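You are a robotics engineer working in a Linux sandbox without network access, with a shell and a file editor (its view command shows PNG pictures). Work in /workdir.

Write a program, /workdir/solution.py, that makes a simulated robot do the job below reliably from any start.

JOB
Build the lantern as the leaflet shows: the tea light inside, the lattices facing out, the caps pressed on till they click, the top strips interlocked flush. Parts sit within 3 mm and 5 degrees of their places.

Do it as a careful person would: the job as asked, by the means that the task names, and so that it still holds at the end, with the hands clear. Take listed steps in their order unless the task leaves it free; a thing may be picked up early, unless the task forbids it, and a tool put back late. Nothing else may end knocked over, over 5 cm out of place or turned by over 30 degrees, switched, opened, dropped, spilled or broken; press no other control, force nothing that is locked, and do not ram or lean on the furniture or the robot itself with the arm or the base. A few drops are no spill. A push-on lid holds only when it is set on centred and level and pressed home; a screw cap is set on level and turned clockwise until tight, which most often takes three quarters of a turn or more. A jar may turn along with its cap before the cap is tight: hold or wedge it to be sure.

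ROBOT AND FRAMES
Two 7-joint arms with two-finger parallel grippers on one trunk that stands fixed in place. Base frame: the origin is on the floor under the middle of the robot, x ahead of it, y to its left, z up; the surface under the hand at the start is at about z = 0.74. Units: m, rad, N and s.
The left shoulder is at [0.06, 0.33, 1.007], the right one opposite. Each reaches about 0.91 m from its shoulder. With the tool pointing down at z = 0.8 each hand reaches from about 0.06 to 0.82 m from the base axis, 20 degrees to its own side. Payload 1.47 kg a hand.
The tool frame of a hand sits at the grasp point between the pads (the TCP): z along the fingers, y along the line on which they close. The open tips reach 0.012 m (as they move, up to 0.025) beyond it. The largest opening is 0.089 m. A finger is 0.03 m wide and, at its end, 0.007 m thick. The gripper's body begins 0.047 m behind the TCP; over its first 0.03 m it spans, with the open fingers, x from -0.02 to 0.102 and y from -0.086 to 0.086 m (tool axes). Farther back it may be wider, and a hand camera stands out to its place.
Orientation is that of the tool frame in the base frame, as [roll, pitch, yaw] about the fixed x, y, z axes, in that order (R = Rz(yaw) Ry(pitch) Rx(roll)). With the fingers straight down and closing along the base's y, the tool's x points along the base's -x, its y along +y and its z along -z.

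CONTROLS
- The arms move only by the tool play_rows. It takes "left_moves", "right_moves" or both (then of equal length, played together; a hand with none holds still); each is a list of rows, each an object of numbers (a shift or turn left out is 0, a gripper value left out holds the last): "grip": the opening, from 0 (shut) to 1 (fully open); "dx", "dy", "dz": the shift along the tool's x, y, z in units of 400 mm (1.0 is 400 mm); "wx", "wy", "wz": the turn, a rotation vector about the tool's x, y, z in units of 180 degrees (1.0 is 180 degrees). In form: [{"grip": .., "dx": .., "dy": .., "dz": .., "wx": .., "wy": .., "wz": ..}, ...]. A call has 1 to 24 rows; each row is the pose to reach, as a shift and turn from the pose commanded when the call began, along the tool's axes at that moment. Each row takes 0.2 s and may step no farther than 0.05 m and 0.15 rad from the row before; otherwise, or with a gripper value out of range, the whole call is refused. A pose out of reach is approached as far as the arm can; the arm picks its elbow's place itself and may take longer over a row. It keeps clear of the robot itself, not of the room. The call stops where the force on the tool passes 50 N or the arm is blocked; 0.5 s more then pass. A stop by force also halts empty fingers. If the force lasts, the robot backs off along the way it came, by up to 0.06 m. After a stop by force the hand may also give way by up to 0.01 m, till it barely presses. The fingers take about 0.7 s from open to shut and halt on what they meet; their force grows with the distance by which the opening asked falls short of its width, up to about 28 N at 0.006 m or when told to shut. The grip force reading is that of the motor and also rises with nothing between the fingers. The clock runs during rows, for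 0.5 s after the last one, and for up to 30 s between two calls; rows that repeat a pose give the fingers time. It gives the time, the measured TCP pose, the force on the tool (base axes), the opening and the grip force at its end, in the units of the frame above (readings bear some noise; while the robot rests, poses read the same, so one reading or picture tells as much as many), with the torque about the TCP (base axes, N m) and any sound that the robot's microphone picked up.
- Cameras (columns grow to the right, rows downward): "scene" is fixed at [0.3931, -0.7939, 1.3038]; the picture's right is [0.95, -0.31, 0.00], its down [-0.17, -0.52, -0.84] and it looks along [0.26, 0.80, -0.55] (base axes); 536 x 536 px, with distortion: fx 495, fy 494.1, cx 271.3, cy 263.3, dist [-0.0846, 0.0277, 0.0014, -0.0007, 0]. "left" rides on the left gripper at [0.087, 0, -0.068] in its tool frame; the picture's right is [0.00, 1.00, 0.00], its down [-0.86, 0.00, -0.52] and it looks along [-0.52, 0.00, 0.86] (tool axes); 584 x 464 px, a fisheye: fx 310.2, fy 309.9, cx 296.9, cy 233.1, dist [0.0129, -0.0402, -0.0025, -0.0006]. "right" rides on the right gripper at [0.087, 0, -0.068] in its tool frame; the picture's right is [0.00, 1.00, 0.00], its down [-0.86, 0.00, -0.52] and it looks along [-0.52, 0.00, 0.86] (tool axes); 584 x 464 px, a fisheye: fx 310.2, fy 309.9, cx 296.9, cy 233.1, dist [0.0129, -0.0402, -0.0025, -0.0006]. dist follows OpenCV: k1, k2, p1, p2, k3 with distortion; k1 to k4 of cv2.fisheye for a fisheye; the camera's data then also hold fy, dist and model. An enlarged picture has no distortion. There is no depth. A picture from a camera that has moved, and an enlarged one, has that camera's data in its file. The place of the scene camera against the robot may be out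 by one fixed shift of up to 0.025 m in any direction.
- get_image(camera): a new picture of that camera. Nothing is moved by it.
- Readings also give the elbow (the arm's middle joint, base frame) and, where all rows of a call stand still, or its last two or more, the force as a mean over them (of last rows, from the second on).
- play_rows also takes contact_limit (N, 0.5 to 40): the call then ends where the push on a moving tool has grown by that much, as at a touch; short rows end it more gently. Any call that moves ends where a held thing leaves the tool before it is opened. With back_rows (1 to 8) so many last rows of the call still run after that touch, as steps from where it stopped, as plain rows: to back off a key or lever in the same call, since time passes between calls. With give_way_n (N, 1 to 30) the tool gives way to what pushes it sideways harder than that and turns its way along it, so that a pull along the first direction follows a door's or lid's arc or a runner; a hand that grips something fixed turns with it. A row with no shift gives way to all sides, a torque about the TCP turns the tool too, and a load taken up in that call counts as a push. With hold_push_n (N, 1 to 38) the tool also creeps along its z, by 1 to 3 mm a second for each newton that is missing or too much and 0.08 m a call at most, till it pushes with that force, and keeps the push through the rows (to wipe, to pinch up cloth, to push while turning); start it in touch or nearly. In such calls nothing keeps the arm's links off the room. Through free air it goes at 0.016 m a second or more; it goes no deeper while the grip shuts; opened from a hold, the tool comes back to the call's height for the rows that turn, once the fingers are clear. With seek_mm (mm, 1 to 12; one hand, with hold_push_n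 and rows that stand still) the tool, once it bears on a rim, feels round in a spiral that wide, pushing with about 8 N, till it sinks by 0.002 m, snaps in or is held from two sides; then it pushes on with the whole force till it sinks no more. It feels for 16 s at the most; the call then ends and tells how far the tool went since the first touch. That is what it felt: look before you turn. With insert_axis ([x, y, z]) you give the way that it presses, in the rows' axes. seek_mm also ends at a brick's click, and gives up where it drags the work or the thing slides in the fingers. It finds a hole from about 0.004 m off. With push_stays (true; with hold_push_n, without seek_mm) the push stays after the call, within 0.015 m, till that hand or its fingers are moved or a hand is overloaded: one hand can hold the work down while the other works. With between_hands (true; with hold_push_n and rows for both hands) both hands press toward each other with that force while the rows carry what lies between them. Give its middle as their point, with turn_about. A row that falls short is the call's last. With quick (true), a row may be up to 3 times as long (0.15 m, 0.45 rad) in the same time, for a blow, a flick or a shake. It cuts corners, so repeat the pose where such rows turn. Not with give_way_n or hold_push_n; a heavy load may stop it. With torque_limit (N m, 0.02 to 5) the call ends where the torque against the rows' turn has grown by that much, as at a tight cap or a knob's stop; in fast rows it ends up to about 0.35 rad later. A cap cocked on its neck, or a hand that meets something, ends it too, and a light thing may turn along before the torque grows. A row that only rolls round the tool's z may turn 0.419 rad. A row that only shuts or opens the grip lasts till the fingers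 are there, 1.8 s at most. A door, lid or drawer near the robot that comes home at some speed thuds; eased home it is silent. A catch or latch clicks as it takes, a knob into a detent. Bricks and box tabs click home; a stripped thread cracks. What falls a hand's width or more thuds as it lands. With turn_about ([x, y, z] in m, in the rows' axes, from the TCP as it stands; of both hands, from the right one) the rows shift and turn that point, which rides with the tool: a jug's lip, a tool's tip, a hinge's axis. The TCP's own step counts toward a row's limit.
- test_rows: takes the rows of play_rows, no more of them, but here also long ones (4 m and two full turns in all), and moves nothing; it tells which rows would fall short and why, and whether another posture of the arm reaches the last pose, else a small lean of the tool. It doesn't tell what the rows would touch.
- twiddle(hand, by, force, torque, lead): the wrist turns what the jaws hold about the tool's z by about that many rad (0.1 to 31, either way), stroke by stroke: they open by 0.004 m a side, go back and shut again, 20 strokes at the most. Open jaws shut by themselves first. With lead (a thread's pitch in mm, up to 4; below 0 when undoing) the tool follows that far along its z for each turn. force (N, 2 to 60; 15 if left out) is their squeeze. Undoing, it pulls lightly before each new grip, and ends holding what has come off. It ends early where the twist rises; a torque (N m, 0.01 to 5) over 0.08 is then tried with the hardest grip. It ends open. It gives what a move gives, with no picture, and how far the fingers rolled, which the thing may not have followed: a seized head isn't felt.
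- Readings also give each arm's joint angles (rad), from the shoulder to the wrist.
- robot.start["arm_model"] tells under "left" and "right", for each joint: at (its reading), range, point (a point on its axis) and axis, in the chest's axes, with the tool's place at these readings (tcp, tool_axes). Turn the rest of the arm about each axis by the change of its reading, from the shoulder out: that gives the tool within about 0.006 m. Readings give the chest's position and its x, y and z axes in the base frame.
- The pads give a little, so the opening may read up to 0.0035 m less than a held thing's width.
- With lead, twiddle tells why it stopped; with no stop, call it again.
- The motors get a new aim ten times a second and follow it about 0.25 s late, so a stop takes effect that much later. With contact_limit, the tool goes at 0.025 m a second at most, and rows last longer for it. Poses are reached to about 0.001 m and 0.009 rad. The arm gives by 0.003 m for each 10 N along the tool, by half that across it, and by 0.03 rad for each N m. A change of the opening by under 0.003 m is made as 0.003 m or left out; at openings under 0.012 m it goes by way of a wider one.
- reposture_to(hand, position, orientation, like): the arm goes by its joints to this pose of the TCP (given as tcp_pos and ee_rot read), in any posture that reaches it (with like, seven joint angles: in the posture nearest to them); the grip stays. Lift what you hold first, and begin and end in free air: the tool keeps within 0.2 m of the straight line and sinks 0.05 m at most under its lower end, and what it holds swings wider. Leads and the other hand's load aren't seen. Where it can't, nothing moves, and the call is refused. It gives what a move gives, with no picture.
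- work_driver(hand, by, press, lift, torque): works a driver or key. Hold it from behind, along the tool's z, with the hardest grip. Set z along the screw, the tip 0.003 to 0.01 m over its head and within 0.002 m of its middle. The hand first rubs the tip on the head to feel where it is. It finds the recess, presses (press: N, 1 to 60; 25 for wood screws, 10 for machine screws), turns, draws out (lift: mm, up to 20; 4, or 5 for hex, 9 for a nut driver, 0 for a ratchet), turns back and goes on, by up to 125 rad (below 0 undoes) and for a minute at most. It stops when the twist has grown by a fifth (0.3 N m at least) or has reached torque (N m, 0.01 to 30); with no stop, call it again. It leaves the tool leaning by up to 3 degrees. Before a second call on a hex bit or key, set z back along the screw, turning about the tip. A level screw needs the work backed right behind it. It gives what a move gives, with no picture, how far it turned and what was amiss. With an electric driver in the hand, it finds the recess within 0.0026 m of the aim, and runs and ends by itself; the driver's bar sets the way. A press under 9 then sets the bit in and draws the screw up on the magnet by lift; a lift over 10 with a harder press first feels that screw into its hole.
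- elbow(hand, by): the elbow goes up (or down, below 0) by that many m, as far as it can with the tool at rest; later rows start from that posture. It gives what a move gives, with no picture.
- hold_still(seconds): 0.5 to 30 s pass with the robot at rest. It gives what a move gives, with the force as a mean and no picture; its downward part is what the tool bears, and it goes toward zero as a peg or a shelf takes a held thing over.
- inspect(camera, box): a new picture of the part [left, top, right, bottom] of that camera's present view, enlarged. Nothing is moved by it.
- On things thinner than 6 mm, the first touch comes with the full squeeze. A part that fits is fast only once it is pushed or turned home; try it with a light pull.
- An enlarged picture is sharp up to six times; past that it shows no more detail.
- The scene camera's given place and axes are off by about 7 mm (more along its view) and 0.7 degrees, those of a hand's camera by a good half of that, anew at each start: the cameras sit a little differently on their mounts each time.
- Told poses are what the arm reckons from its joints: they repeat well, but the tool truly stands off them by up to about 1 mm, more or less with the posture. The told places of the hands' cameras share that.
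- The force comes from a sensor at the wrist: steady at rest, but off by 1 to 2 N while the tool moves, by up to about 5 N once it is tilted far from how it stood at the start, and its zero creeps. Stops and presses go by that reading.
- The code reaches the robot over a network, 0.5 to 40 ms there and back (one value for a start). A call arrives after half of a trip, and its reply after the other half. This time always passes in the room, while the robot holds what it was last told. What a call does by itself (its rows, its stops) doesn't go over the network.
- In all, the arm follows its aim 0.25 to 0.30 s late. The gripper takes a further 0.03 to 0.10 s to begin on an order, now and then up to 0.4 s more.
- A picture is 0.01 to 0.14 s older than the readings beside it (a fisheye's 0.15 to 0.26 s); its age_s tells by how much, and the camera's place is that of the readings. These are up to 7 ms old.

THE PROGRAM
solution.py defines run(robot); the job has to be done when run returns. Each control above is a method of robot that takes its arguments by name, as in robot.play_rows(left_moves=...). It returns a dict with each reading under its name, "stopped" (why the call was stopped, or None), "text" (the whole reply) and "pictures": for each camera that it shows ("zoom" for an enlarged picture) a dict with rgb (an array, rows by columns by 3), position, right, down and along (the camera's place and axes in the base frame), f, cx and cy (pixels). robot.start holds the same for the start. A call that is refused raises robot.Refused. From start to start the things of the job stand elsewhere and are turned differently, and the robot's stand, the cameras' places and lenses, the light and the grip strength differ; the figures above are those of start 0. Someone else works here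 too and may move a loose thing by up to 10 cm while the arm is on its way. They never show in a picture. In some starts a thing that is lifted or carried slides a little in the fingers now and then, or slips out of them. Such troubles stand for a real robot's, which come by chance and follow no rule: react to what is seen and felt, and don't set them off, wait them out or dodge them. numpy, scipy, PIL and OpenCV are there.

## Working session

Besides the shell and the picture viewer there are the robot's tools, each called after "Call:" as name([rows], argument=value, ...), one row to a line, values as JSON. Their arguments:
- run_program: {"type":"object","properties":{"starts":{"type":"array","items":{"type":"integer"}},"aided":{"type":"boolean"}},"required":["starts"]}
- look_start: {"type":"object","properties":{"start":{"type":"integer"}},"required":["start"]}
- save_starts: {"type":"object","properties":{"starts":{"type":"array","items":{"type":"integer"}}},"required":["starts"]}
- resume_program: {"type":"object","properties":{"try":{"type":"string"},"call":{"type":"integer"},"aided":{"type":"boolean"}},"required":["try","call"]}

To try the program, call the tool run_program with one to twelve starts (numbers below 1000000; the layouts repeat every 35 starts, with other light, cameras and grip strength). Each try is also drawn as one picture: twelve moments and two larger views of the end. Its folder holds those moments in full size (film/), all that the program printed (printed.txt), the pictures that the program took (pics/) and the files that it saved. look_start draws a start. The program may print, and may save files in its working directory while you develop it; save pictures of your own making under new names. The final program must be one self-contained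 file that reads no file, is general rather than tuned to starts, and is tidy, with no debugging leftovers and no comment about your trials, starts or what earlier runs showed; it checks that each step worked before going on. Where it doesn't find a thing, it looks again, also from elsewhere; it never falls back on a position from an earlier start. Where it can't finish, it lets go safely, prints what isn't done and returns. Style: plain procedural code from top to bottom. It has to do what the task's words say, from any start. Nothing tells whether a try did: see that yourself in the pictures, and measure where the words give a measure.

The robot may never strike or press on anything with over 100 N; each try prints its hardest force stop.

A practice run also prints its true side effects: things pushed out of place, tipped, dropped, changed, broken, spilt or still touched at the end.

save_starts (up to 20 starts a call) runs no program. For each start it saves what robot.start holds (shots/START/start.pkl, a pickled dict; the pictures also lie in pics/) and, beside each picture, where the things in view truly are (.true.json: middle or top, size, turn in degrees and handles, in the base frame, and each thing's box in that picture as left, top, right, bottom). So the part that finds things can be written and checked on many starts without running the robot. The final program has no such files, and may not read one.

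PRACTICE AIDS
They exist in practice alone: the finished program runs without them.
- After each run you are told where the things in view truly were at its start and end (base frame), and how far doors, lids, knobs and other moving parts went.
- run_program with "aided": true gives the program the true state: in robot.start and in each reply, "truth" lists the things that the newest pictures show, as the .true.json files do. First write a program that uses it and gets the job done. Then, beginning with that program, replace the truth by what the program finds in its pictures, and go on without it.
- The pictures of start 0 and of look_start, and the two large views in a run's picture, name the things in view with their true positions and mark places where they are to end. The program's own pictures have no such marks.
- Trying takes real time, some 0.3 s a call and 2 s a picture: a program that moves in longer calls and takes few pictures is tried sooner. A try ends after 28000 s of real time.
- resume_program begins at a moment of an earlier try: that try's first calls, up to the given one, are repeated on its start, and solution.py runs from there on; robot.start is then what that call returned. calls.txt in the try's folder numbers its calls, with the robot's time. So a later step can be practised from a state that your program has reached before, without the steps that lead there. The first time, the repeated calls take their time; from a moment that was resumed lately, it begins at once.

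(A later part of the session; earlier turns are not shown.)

```bash
cd /workdir && sed -n 36,75p src/k_lost.py; cat src/i_plan.py
```

```text
    return depth, {name: labels == k for k, name in enumerate(names) if name != "hand"}


def colour_bins(picture):
    bins = np.clip((tints(picture)[::2, ::2, [0, 2, 3]] - COLOUR_LOW) / COLOUR_STEP, 0, np.array(COLOUR_BINS) - 1)
    return np.ravel_multi_index(np.moveaxis(bins.astype(int), -1, 0), COLOUR_BINS)


def learn_colours(pictures):
    """For each name of a thing, how common each colour is on it."""
    counts = {}
    for picture in pictures:
        bins = colour_bins(picture)
        for name, mask in expected_view(picture)[1].items():
            counts[name] = counts.get(name, 0) + np.bincount(bins[ndimage.binary_erosion(mask)], minlength=np.prod(COLOUR_BINS))
    return {name: ndimage.gaussian_filter(count.reshape(COLOUR_BINS) / max(count.sum(), 1), (0.8, 0.8, 1.6)).ravel()
            for name, count in counts.items()}


def evidence(kind, pictures, points):
    """For points in space, from 1 if all pictures show this kind's colours there in place of the expected ones, to -1."""
    own = cell["colours"][kind.split()[-1]] + 5e-5
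    total, count = np.zeros(points.shape[:-1]), np.zeros(points.shape[:-1])
    for picture in pictures:
        (depth, masks), bins = expected_view(picture), colour_bins(picture)
        votes, counted = np.zeros(depth.shape), np.zeros(depth.shape)
        for name, mask in masks.items():
            usual = (cell["colours"][name] + cell["backdrop"].get(name, cell["colours"][name])) / 2
            vote = np.clip(np.log(own[bins] / (usual[bins] + 2e-5)) / 2.5, -1, 1)
            inner = ndimage.binary_erosion(mask, iterations=2)
            votes += np.where(inner, vote, np.minimum(vote, 0.2)) * mask
            counted += mask * (0.3 if name == "beyond" else 1.0)
        local = apply(inverse(picture["camera"]), points)
        uv = pixels(picture, local)
        shown = inside(picture, uv) & (local[..., 2] > 0.45 * np.linalg.norm(local, axis=-1))
        column, row = np.round(uv[shown] / 2).astype(int).T
        distance = np.linalg.norm(local[shown], axis=1)
        weight = counted[row, column] * (distance < depth[row, column]) * (0.3 / distance) ** 2
        total[shown] += weight * votes[row, column] * np.where(votes[row, column] < 0, 2, 1)
        count[shown] += weight


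# ---------------------------------------------------------------- choosing a grasp

def places(kind):
    """Where a part of this kind belongs, in the base's axes: (name of the place, pose), with every turn that is as good."""
    quarter = [level(0, 0, 0, k * np.pi / 2) for k in range(4)]
    any_turn = np.arange(12) * np.pi / 6
    if kind == "light":
        return [(0, level(0, 0, 16 * MM, yaw)) for yaw in any_turn]
    if kind == "post":
        return [(k, quarter[k] @ level(-55 * MM, -55 * MM, 22 * MM)) for k in range(4)]
    if kind == "panel":
        return [(k, quarter[k] @ level(0, -55 * MM, 22 * MM)) for k in range(4)]
    if kind == "frame":
        return [(0, quarter[k] @ level(0, 0, 147 * MM)) for k in range(4)]
    if kind == "cap":
        return [(k, quarter[k] @ level(-55 * MM, -55 * MM, 161 * MM, yaw)) for k in range(4) for yaw in any_turn]
    return [(k, quarter[k] @ level(0, -21 * MM, 153 * MM, yaw)) for k in range(4) for yaw in (0, np.pi)]


def free_places(kind):
    taken = [part["place"] for part in seated() if part["kind"] == kind]
    if kind.endswith("strip"):
        lower = [part["place"] for part in seated() if part["kind"] == "lower strip"]
        if lower:
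            taken += [k for k in range(4) if (k % 2 == lower[0] % 2) == (kind == "upper strip")]
    return [(name, seat) for name, seat in places(kind) if name not in taken]


def seated():
    return [part for part in cell["parts"] if "seat" in part]


def of_kind(kind):
    return [part for part in cell["parts"] if part["kind"] == kind]


def pinch(point, yaw, tilt, thickness, across=0.0, depth=0.0):
    """A grasp in the part's axes, with the pads' spot (across, depth behind their tips) at the point. Lengths in mm."""
    T = aim((0, 0, 0), yaw, -tilt * np.array([np.cos(yaw), np.sin(yaw)]))
    spot = np.array([across * MM, 0, tip_reach(thickness * MM) - depth * MM])
    T = shifted(T, np.array(point) * MM - T[:3, :3] @ spot)
    return dict(pose=T, closing=T, thickness=thickness * MM, width=thickness * MM + 2 * SPARE, cost=tilt if tilt > 0 else -1.5 * tilt)


def askew(grasp, point, roll, swivel):
    """The grasp begun with the hand rolled or swivelled about the point, for more reach; the part turns to match as the fingers shut."""
    closing = pose(np.array(point) * MM, turn((roll, 0, swivel))) @ pose(-np.array(point) * MM) @ grasp["pose"]
    return dict(grasp, closing=closing, width=grasp["width"] + 0.044 * abs(np.tan(swivel)), cost=grasp["cost"] + 0.4 + abs(roll) + abs(swivel))


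def low_pinch(x, y, lowest, yaw, tilt, thickness, aside=0.0):
    """A grasp whose lowest finger corner is at that height; when tilted, the pads take the part nearer to that corner."""
    across = -aside * np.clip(tilt / (25 * DEG), -1, 1)
    return pinch((x, y, lowest + 15 * abs(np.sin(tilt)) + across * np.sin(tilt)), yaw, tilt, thickness, across)


def grasps(kind):
    tilts = np.array([0, 10, 20, 30, 40, 45, 50, 55, -10, -20, -30]) * DEG
    half_turns, quarter_turns, any_turn = (np.arange(n) * 2 * np.pi / n for n in (2, 4, 24))
    if kind == "light":
        return [low_pinch(0, 0, 9, yaw, tilt, 38, 8) for yaw in any_turn for tilt in tilts]
    if kind == "cap":
        return [low_pinch(0, 0, 3, yaw, tilt, 20, 9) for yaw in any_turn for tilt in tilts]
    if kind == "post":
        return [pinch((0, 0, 103), yaw, tilt, 22, depth=19) for yaw in quarter_turns for tilt in tilts]
    if kind == "panel":
        square = [pinch((0, 0, 103), yaw, tilt, 6, depth=19) for yaw in half_turns for tilt in tilts]
        return square + [askew(grasp, (0, 0, 103), roll * DEG, 0) for grasp in square for roll in (-3, 3)]
    if kind == "frame":
        return [low_pinch(56 * np.cos(side), 56 * np.sin(side), 2.5, side + np.pi / 2 + yaw, tilt, 28)
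                for side in quarter_turns for yaw in half_turns for tilt in tilts[abs(tilts) < 25 * DEG]]
    choices = []
    for x, yaw, tilt, swivel in itertools.product((0, -40, 40), half_turns, tilts, (0, -15, 15, -30, 30, -45, 45)):
        grasp = low_pinch(x, 0, 3, yaw, tilt, 8, 3)
        grasp["cost"] += 0.35 * (x != 0)
        if not swivel or not x:
            choices.append(askew(grasp, (x, 0, 0), 0, swivel * DEG) if swivel else grasp)
    return choices


def grip_spots(kind):
    """Where any two fingers can take a part: a point (mm), the line on which they close, and the thickness there."""
    x, y = np.eye(3)[:2]
    if kind in ROUND:
        point, thickness = ((0, 0, 9), 38) if kind == "light" else ((0, 0, 6), 20)
        return [(point, turn(UP * a) @ x, thickness) for a in np.arange(12) * np.pi / 12]
    if kind == "post":
        spots = [(z * UP + aside * np.cross(line, UP), line, 22) for line in (x, y) for aside in (-6, 0, 6) for z in (8, 35, 65, 92, 117)]
        return spots + [(-7 * UP, line, 14) for line in (x, y)]
    if kind == "panel":
        return [((u, 0, z), y, 6) for u in (-38, -19, 0, 19, 38) for z in (10, 36, 62, 88, 114) if abs(u) > 30 or abs(z - 62) > 30]
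    if kind == "frame":
        return [(56 * line + 7 * UP, line, 28) for line in (x, -x, y, -y)]
    return [((u, 0, 8), y, 8) for u in (0, -40, 40)] + [((u, v, 8), UP, 16) for u in (0, -8, 8, -40, 40) for v in (-1.5, 1.5)]


@functools.cache
def any_grasps(kind):
    """Grasps from every side, for a part that has fallen. A round one may also be let go tilted, to settle by itself.
    A panel's free edge may also be taken aslant, with the fingers open wide; it lines up with them as it is lifted."""
    choices, middle = [], middle_of(kind)
    for (point, line, thickness), sign in itertools.product(grip_spots(kind), (1, -1)):
        first = unit(np.cross(line, UP if abs(line[2]) < 0.5 else (1, 0, 0)))
        tried = []
        for angle, depth, across in itertools.product(np.arange(36) * 10 * DEG, (2.5, 5, 9, 14), (0, -8, 8, -12.5, 12.5)):
            fingers = turn(line * angle) @ first
            axes = np.c_[np.cross(sign * line, fingers), sign * line, fingers]
            T = pose(np.array(point) * MM - axes @ (across * MM, 0, tip_reach(thickness * MM) - depth * MM), axes)
            cost = 1 / depth + 0.01 * abs(across) + 2 * np.linalg.norm(np.array(point) * MM - middle)
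            tried.append(dict(pose=T, closing=T, thickness=thickness * MM, width=thickness * MM + 2 * SPARE, cost=cost))
        poses, body = np.array([grasp["pose"] for grasp in tried]), SHAPES[kind]["boxes"]
        clear = np.minimum(gaps(poses, gripper_boxes(thickness * MM + 2 * SPARE), body), gaps(backed_off(poses), gripper_boxes(0), body)) > 4 * MM
        choices += itertools.compress(tried, clear)
    for grasp, tilt in itertools.product(choices * (kind in ROUND), (-25, 25)):
        tilted = pose(middle + UP * 0.007, turn(grasp["pose"][:3, 1] * tilt * DEG)) @ pose(-middle) @ grasp["pose"]
        choices.append(dict(grasp, pose=tilted, cost=grasp["cost"] + 0.2))
    for grasp, roll in itertools.product(choices * (kind == "panel"), (-28, 28)):
        closing = grasp["pose"] @ pose(UP * 0.015, turn((roll * DEG, 0, 0))) @ pose(-UP * 0.015)
        if grasp["cost"] < 0.35 and gaps([closing, backed_off(closing, 0.02)], gripper_boxes(0.05), SHAPES[kind]["boxes"]).min() > 4 * MM:
            choices.append(dict(grasp, closing=closing, width=0.05, cost=grasp["cost"] + 1))
    return choices


# For each kind, in m: how far it rises to come free where it stood, and how far it sinks into its place.
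LIFT = {"post": 0.022, "panel": 0.022}
SINK = {"light": 0.006, "post": 0.013, "panel": 0.125, "frame": 0.025, "cap": 0.011, "lower strip": 0.008, "upper strip": 0.016}
HOVER, BACK_OFF, SPARE = 0.012, 0.04, 0.007


def approach_height(kind):
    """How high over its place a part arrives; a panel has to clear the posts' pins as well."""
    return SINK[kind] + HOVER + (0.023 if kind == "panel" else 0)


def backed_off(T, by=BACK_OFF):
    return shifted(T, -by * T[..., :3, 2])


def clear_to_grip(hand, T, grasp, width, others, rise):
    """Whether the fingers, open that far, get to the pose and away, and the shut ones get that far up from it."""
    return (room(hand, [backed_off(T, BACK_OFF * f) for f in (0, 0.25, 0.5, 0.75, 1)], width, others).min() > 1.5 * MM
            and room(hand, [shifted(T, UP * rise * f) for f in (0.3, 0.6, 1)], grasp["thickness"], others).min() > 1.5 * MM)


def clear_to_turn(part, grasp, others):
    """Whether the part has room to turn as the fingers shut on it."""
    swing = to_vector(grasp["closing"] @ inverse(grasp["pose"]))
    clear = gaps([part["pose"] @ from_vector(f * swing) for f in np.linspace(0, 1, 5)], SHAPES[part["kind"]]["boxes"], others[1:])
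    return clear[0] < 0 or clear.min() > min(clear[0], 6 * MM) - 1 * MM


def workable(poses, width):
    """Whether the fingers point downward at these poses, and the gripper stays above the table unless it is beyond its edge."""
    middles, halves = np.array([(T[:3, 3], half) for T, half in gripper_boxes(width)]).transpose(1, 2, 0)
    lowest = (poses[:, 2, :3] @ middles - abs(poses[:, 2, :3]) @ halves).min(axis=1) + poses[:, 2, 3]
    return (poses[:, 2, 2] < -0.45) & ((lowest > cell["table"] + 1.5 * MM) | ~on_table(poses[:, :3, 3], 0))


def plan(part, targets, rise, others=None, choices=None, hands=HANDS):
    """The best hand, grasp and target (its number) for taking the part to one of the target poses, or None."""
    patience = 40 if choices else 2000
    choices, lift = choices or grasps(part["kind"]), LIFT.get(part["kind"], 0.01)
    picks = part["pose"] @ np.array([grasp["closing"] for grasp in choices])
    usable = workable(picks, choices[0]["thickness"])
    choices, picks = list(itertools.compress(choices, usable)), picks[usable]
    if not choices:
        return None
    puts = np.array(targets)[:, None] @ np.array([grasp["pose"] for grasp in choices])
    t, g = np.nonzero([workable(put, choices[0]["thickness"]) for put in puts])
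    costs, options = np.array([grasp["cost"] for grasp in choices]), []
    for hand in hands:
        at_pick = np.min([ease(hand, T) for T in (picks, backed_off(picks), shifted(picks, UP * lift))], axis=0)[g]
        at_put = np.min([ease(hand, T) for T in (puts[t, g], backed_off(puts[t, g]), shifted(puts[t, g], UP * rise))], axis=0)
        scores = 0.6 * np.minimum(at_pick, 0.4) + 0.6 * np.minimum(at_put, 0.6) + 0.02 * np.minimum(at_put + at_pick, 3) - costs[g]
        options += [(scores[k], hand, g[k], t[k]) for k in np.flatnonzero(np.minimum(at_pick, at_put) > 0)]
    others, can_pick, misses = others or obstacles(part), {}, 0
    for score, hand, g, t in sorted(options, reverse=True):
        grasp = choices[g]
        if (hand, g) not in can_pick:
            can_pick[hand, g] = clear_to_grip(hand, picks[g], grasp, grasp["width"], others, lift) and clear_to_turn(part, grasp, others)
        if can_pick[hand, g] and clear_to_grip(hand, puts[t, g], grasp, grasp["thickness"] + 2 * SPARE, others, rise):
            return dict(hand=hand, grasp=grasp, target=t, score=score)
        misses += can_pick[hand, g]
        if misses > patience:
            break
    return None
```

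```bash
cd /workdir && cat src/l_right.py src/z_run.py
```

```text
# ---------------------------------------------------------------- putting a fallen part right

SLIDE_CELLS = 2


def other_rests(kind):
    """The sides, other than its foot, from which a fallen part can be stood up."""
    if kind.endswith("strip"):
        return [turn((0, angle, 0)) for angle in (np.pi / 2, -np.pi / 2)]
    count = 8 if kind in ROUND else 4
    rests = [turn((np.pi / 2, 0, 0)) @ turn(UP * 2 * np.pi * k / count) for k in range(count)]
    return rests[1::2] if kind == "panel" else rests


def holds(part):
    """The grasps for which the fingers have room where the part lies; more room costs less."""
    choices = any_grasps(part["kind"])
    picks = part["pose"] @ np.array([grasp["closing"] for grasp in choices])
    others, found = obstacles(part), []
    for k in np.flatnonzero(workable(picks, choices[0]["thickness"])):
        clear = gaps([picks[k], backed_off(picks[k])], gripper_boxes(choices[k]["width"]), others[1:]).min()
        if clear > 1.5 * MM:
            found.append(dict(choices[k], cost=choices[k]["cost"] + 60 * max(0.005 - clear, 0)))
    return found


def stand_up(part, others, choices=None, hands=HANDS):
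    """A plan for standing the part up where it is, or None."""
    kind = part["kind"]
    targets = [resting(kind, turn(UP * yaw) @ rest, part["pose"][:2, 3]) for rest in standing(kind) for yaw in yaws_for(kind, rest)[:4]]
    return plan(part, targets, HOVER, others, choices or any_grasps(kind), hands)


def plan_righting(part):
    """How to put a part down so that it can be taken to its place, or else stood up, from there; or None."""
    kind = part["kind"]
    chosen = plan_aside(part, standing(kind), onward=plan_fit) if upright(part) else None
    choices = [] if chosen else holds(part)
    if choices:
        chosen = plan_aside(part, standing(kind), onward=plan_fit, choices=choices)
    if choices and not chosen and not near_rest(part, other_rests(kind)):
        chosen = plan_aside(part, other_rests(kind), onward=stand_up, choices=choices)
    return chosen


def near_rest(part, rests):
    """Whether the part lies in one of the rests, and could be stood up from there."""
    return max(rest[2] @ part["pose"][2, :3] for rest in rests) > 0.9 and stand_up(part, obstacles(part)) is not None


# A panel does not stand safely by itself. So it is stood on the table between fingers that are open just this far,
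# and these slide along its faces to its top.
CAGE = 0.0125


def facing(choices, side):
    """Those grasps of a panel that have the tool's y (1), or its opposite (-1), towards the paper."""
    return [grasp for grasp in choices if grasp["pose"][1, 1] * side > 0]


def top_grasps(side):
    return [grasp for grasp in facing(grasps("panel"), side) if grasp["closing"] is grasp["pose"]]


def useful_sides(panel):
    """The hands and sides with which a panel gets into a free place."""
    return [(hand, side) for hand, side in itertools.product(HANDS, (1, -1))
            if any(plan_fit(dict(panel, pose=T), obstacles(panel), top_grasps(side), [hand]) for T in free_seats("panel"))]


def cage_way(T, start, grasp):
    """The tool's poses from the start, round the corner of the panel at T, to the grasp."""
    pads = pose(UP * 0.016)
    first, last = inverse(T) @ start @ pads, grasp["pose"] @ pads
    corner = np.array([np.clip(1.3 * first[0, 3], -0.048, 0.048), 0, 0.12])
    swing = to_vector(last @ inverse(first))[3:]
    return np.array([T @ pose((1 - f) ** 2 * first[:3, 3] + 2 * f * (1 - f) * corner + f ** 2 * last[:3, 3],
                              turn(f * swing) @ first[:3, :3]) @ inverse(pads) for f in np.arange(1, 23) / 22])


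def plan_regrip(panel):
    """How to stand a fallen panel up and take it on from there in the same hand, or None."""
    def onward(stood, others):
        then = plan_fit(stood, others, top_grasps(side), [hand])
        if then:
            way = cage_way(stood["pose"], stood["tool"], then["grasp"])
            if ease(hand, way).min() > 0 and room(hand, way, CAGE, others + solid(stood)).min() > 1.5 * MM:
                return then
        return None

    choices = holds(panel)
    for hand, side in useful_sides(panel) if choices else []:
        chosen = facing(choices, side) and plan_aside(panel, standing("panel"), (), onward, facing(choices, side), [hand])
        if chosen:
            return chosen
    return None


def fit_by_regrip(panel, chosen):
    """Take a fallen panel to its place as plan_regrip() has chosen."""
    hand, grasp = chosen["hand"], chosen["then"]["grasp"]
    print("regrip", hand, round(chosen["grasp"]["cost"], 2), panel["pose"][:2, 3], chosen["spot"][:2, 3], chosen["spot"][2, :3])
    if pick(hand, panel, chosen["grasp"]):
        set_down(hand, chosen["spot"])
        set_opening(hand, CAGE)
        if play(hand, cage_way(panel["pose"], cell["command"][hand], grasp), contact_limit=8):
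            let_go(hand)
            panel["lost"] = True
            raise Trouble("the fingers do not slide along the panel")
        take_up(hand, panel, grasp)
        fit_held(hand, chosen["then"]["target"])


def slide_cell(kind, T):
    """The cell of the search below that stands for the pose T."""
    return tuple(map_cells(apply(T, middle_of(kind))) // SLIDE_CELLS)


def slide_search(kind, start, firm, movable=()):
    """The cheapest ways for sliding a part from the start to every place, keeping off the firm boxes and, where that is
    no great detour, off the movable ones. Returns each cell's cost (as a length) and the cell before it."""
    tall = [B for B in firm if corners([B])[:, 2].max() > cell["table"] + 0.03]
    burden = 1.0 * ground_cells(firm, 0) + 3.0 * ground_cells(tall, 0) + 0.02 * ground_cells(movable, 0.002)
    burden += 0.01 * ground_cells(firm, 0.008) + 0.002 * ground_cells(tall, 0.03) + 0.002 * ~cell["area"]
    reach = 55
    there = shifted(start, np.r_[MAP_CORNER + reach * MAP_STEP, 0] - apply(start, middle_of(kind)))
    footprint = ground_cells(placed(there, SHAPES[kind]["boxes"]), -0.001)[:2 * reach + 1, :2 * reach + 1]
    prices = 1 + 0.5 * cv2.filter2D(burden, -1, footprint.astype(float)) + 5000 * (cell["inland"] == 0)
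    prices = SLIDE_CELLS * MAP_STEP * prices[::SLIDE_CELLS, ::SLIDE_CELLS]
    cells, steps = np.arange(prices.size).reshape(prices.shape), [(1, 0), (0, 1), (1, 1), (1, -1)]
    ends = np.array([np.roll(cells, step, (0, 1)).ravel() for step in steps])
    lengths = np.linalg.norm(steps, axis=1)[:, None] * (prices.ravel() + prices.ravel()[ends]) / 2
    graph = sparse.csr_matrix((lengths.ravel(), (np.tile(cells.ravel(), len(steps)), ends.ravel())))
    costs, before = csgraph.dijkstra(graph, False, cells[slide_cell(kind, start)], return_predecessors=True)
    return costs.reshape(prices.shape), before


def slide_way(kind, start, goal, costs, before):
    """The shifts, in small steps, that take a part from the start to the goal."""
    chain = [np.ravel_multi_index(slide_cell(kind, goal), costs.shape)]
    while before[chain[-1]] >= 0:
        chain.append(before[chain[-1]])
    stops = np.transpose(np.unravel_index(chain[::-1], costs.shape)) * SLIDE_CELLS * MAP_STEP
    stops = np.array([(0, 0), *ndimage.gaussian_filter1d(stops - stops[0], 2, axis=0, mode="nearest")[2:-2:2], (goal - start)[:2, 3]])
    return np.c_[stops, np.zeros(len(stops))]


def press_spots(part):
    """Where the finger tips may press on a part to drag it, with their costs. A propped panel is best taken low, so that
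    its prop stays; a steep one can only be taken by its top."""
    kind, T = part["kind"], part["pose"]
    if kind == "frame":
        return [(0, apply(T, point * MM)) for point, _, _ in grip_spots(kind)]
    middle = apply(T, middle_of(kind))
    if kind == "post" or kind.endswith("strip"):
        return [(2 * abs(along), middle + along * T[:3, 2 * (kind == "post")]) for along in (0, -0.025, 0.025, -0.05, 0.05)]
    if kind != "panel" or abs(T[2, 1]) > np.cos(2 * DEG):
        return [(0, middle)]
    downhill = unit(T[:3, 1] * T[2, 1] - UP)
    if abs(T[2, 1]) < np.cos(25 * DEG):
        return [(0, apply(T, 0.95 * np.sign(T[2, :3]) * (abs(T[2, :3]) > 0.2) * (0.0485, 0, 0.062) + middle_of(kind)))]
    return [(0.2, middle), (0, middle + 0.025 * downhill)]


def top_of(part, spot):
    """The part's highest point round a spot, or None if it is not there."""
    eyes = spot + [(x, y, 0.2) for x in (-0.005, 0, 0.005) for y in (-0.005, 0, 0.005)]
    drop = min(ray_hits(eyes, -UP, *B).min() for B in solid(part))
    return spot + UP * (0.2 - drop) if np.isfinite(drop) else None


def plan_drag(part, way):
    """The longest stretch of the way along which a hand can drag the part: that stretch, the hand and its poses; or None."""
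    tops = [(cost, top_of(part, spot)) for cost, spot in press_spots(part)]
    for count in (60, 36, 24, 14, 8, 4):
        options = [(cost + lean, np.array([shifted(tips_on(top, yaw, lean), shift) for shift in way[:count]]))
                   for cost, top in tops if top is not None and on_table(top + way[:count], 0).all()
                   for lean in (0.0, 0.3, 0.6) for yaw in np.arange(12) * np.pi / 6]
        found = first_workable(options, 0, obstacles(part)[1:])
        if found:
            return (way[:count], *found)
    return None


def drag(part, way, hand, poses):
    """Press the finger tips on the part and take it along the way; then see where it and those that it touched are."""
    print("drag", part["kind"], hand, len(way), apply(part["pose"], middle_of(part["kind"]))[:2].round(3).tolist(), way[-1].round(3).tolist(), poses[0][2, 2])
    touched = [other for other in cell["parts"] if other is not part and other["kind"] in SMALL + ("frame",) and "seat" not in other
               and gaps([shifted(part["pose"], shift) for shift in way], SHAPES[part["kind"]]["boxes"], solid(other)).min() < 0.003]
    travel(hand, shifted(poses[0], UP * 0.03), 0)
    planned = apply(part["pose"], middle_of(part["kind"]))
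    seen = apply(locate_part(look(hand, corners(solid(part))), part), middle_of(part["kind"]))
    if np.linalg.norm(seen - planned) < 0.006 and feel(hand, -UP * 0.04, 3, 0.003):
        start = tool(hand)
        for first in range(0, len(way), 6):
            rows = [shifted(start, shift + UP * (cell["command"][hand] - start)[2, 3]) for shift in way[first:first + 6]]
            if play(hand, rows, hold_push_n=8, contact_limit=15):
                break
        part["pose"] = shifted(part["pose"], (tool(hand) - start)[:3, 3] * (1, 1, 0))
    nudge(hand, pose(UP * BACK_OFF))
    for moved in [part] + touched:
        examine(moved)


def drag_clear(part):
    """Drag the part to where it has more room. Returns whether there was a way to."""
    kind, start, others = part["kind"], part["pose"], obstacles(part)[1:]
    search = slide_search(kind, start, others)
    lying = shifted(start, -np.r_[apply(start, middle_of(kind))[:2], corners(solid(part))[:, 2].min()])
    for margin in (0.026, 0.008):
        goals = free_spots(placed(lying, SHAPES[kind]["boxes"]), [0], others, margin) @ lying
        costs = [search[0][slide_cell(kind, goal)] + 0.1 * k / len(goals) for k, goal in enumerate(goals)]
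        for k in [k for k in np.argsort(costs) if np.linalg.norm((goals[k] - start)[:2, 3]) > 0.025][:5]:
            found = plan_drag(part, slide_way(kind, start, goals[k], *search))
            if found:
                drag(part, *found)
                return True
    return False


def drag_to_edge(panel):
    """Do one move towards sliding a fallen panel part way over the table's edge, where it can be taken by its faces:
    clear its way, or drag it. Returns whether there was one."""
    flat, boxes = laid("panel", panel["pose"], np.array([0, np.copysign(1, panel["pose"][2, 1]), 0])), SHAPES["panel"]["boxes"]
    propped = panel["pose"][2, 3] + panel["pose"][2, :3] @ middle_of("panel") > cell["table"] + 0.006
    movable = [part for part in cell["parts"] if part["kind"] in SMALL + ("frame",) and "seat" not in part
               and (not propped or gaps([flat], boxes, solid(part))[0] > 0)]
    others, middle, tries = obstacles(panel, *movable), apply(flat, middle_of("panel")), 0
    search = slide_search("panel", flat, others[1:], [B for part in movable for B in solid(part)])
    rim = map_points(middle[2])[(cell["inland"] > 0.003) & (cell["inland"] < 0.005) & (np.indices(MAP_SIZE).sum(axis=0) % 10 == 0)]
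    goals = [shifted(flat, point - middle) for point in rim if point[0] < 0.7 and np.linalg.norm(point - middle) > 0.012]
    sides = useful_sides(panel) or list(itertools.product(HANDS, (1, -1)))
    for goal in sorted(goals, key=lambda goal: search[0][slide_cell("panel", goal)]):
        if gaps([goal], boxes, others[1:])[0] < 0.004 or not any(
                stand_up(dict(panel, pose=goal), others, facing(any_grasps("panel"), side), [hand]) for hand, side in sides):
            continue
        way = slide_way("panel", flat, goal, *search)
        needed = [B for shift in [*way[::3], way[-1]] for B in placed(shifted(flat, shift), boxes)]
        blocking = [part for part in movable if gaps([np.eye(4)], solid(part), needed)[0] < 0.002]
        if blocking:
            chosen = plan_aside(blocking[0], standing(blocking[0]["kind"]), placed(np.eye(4), needed, 0.015))
            if chosen:
                set_aside(blocking[0], chosen)
                return True
        found = plan_drag(panel, way)
        if found:
            drag(panel, *found)
            return True
        tries += 1
        if tries == 12:
            break
    return drag_clear(panel)


# ---------------------------------------------------------------- the job

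def advance(part):
    """Take a part to its place, or else put it where it can be taken on from. Returns whether there was a way to."""
    ways = [(plan_fit, fit_part), (plan_righting, set_aside)]
    if part["kind"] == "panel":
        ways.insert(1, (plan_regrip, fit_by_regrip))
    for make_plan, carry_out in ways:
        chosen = make_plan(part)
        if chosen:
            carry_out(part, chosen)
            return True
    return False


def fit_next(kind):
    """Do one move towards putting a part of this kind into a free place. Fallen ones come first, as they may be in the way,
    then the farthest. One that the fingers can't take is dragged: at once if it is by the lantern, or else last."""
    loose = [part for part in of_kind(kind) if "seat" not in part]
    if not loose:
        loose = [min((part for part in of_kind(OTHER_STRIP[kind]) if "seat" not in part), key=lambda part: part["pose"][0, 3])]
        loose[0].update(kind=kind, pose=loose[0]["pose"] @ STRIP_OVER, notches=0)
    loose.sort(key=lambda part: (upright(part), -part["pose"][0, 3]))
    for part, (name, seat) in itertools.product(loose, free_places(kind)):
        if sits(kind, part["pose"], the_base()["pose"] @ seat):
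            part.update(place=name, seat=seat, pose=the_base()["pose"] @ seat, clicked=False)
            return
    shove = drag_to_edge if kind == "panel" else drag_clear
    for part in loose:
        by_lantern = gaps([np.eye(4)], solid(part), lantern_room(the_base()["pose"]))[0] < 0.025
        if advance(part) or by_lantern and not upright(part) and shove(part):
            return
    if not any(shove(part) for part in loose):
        raise Trouble("the fingers get no hold of the %s" % kind)


def empty_hand(hand):
    """Put the held part back; where there is no way there, lower it onto whatever is below."""
    part = cell["held"][hand]
    try:
        put_back(hand)
    except Trouble:
        if hand in cell["held"]:
            feel(hand, -UP * (tool(hand)[2, 3] - cell["table"]), 4)
            let_go(hand)
        part["lost"] = True


def tidy_up():
    """Empty the hands, and find the parts that have gone astray."""
    for hand in list(cell["held"]):
        empty_hand(hand)
    if any(part.get("lost") for part in cell["parts"]):
        find_again()


def attempt(step, *arguments):
    """Do a step. After a trouble, tidy up and try it anew."""
    for _ in range(5):
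        try:
            tidy_up()
            return step(*arguments)
        except Trouble as trouble:
            print("Trouble:", trouble)
    raise Trouble("gave up on %s" % step.__name__.replace("_", " "))


def build():
    attempt(take_stock)
    attempt(set_base)
    for kind in SINK:
        for _ in range(25):
            if free_places(kind):
                attempt(fit_next, kind)
        if free_places(kind):
            raise Trouble("not every %s got to its place" % kind)
        if kind == "cap":
            for cap in of_kind("cap"):
                attempt(press_cap, cap)


def withdraw(hand):
    """Leave the hand empty and well clear of the table."""
    try:
        if hand in cell["held"]:
            empty_hand(hand)
        park(hand)
    except Trouble as trouble:
        print("Trouble:", trouble)
        nudge(hand, pose(UP * max(0.0, 1.05 - tool(hand)[2, 3])))


def run(robot):
    begin(robot)
    try:
        build()
        print("The lantern is built.")
    except Exception as trouble:
        print("The lantern is not finished:", trouble)
        print("Not fitted:", ", ".join(kind for kind in SINK if free_places(kind)) or "nothing")
        print("Caps not pressed home:", 4 - sum(cap.get("clicked", False) for cap in of_kind("cap")))
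    for hand in HANDS:
        withdraw(hand)
```

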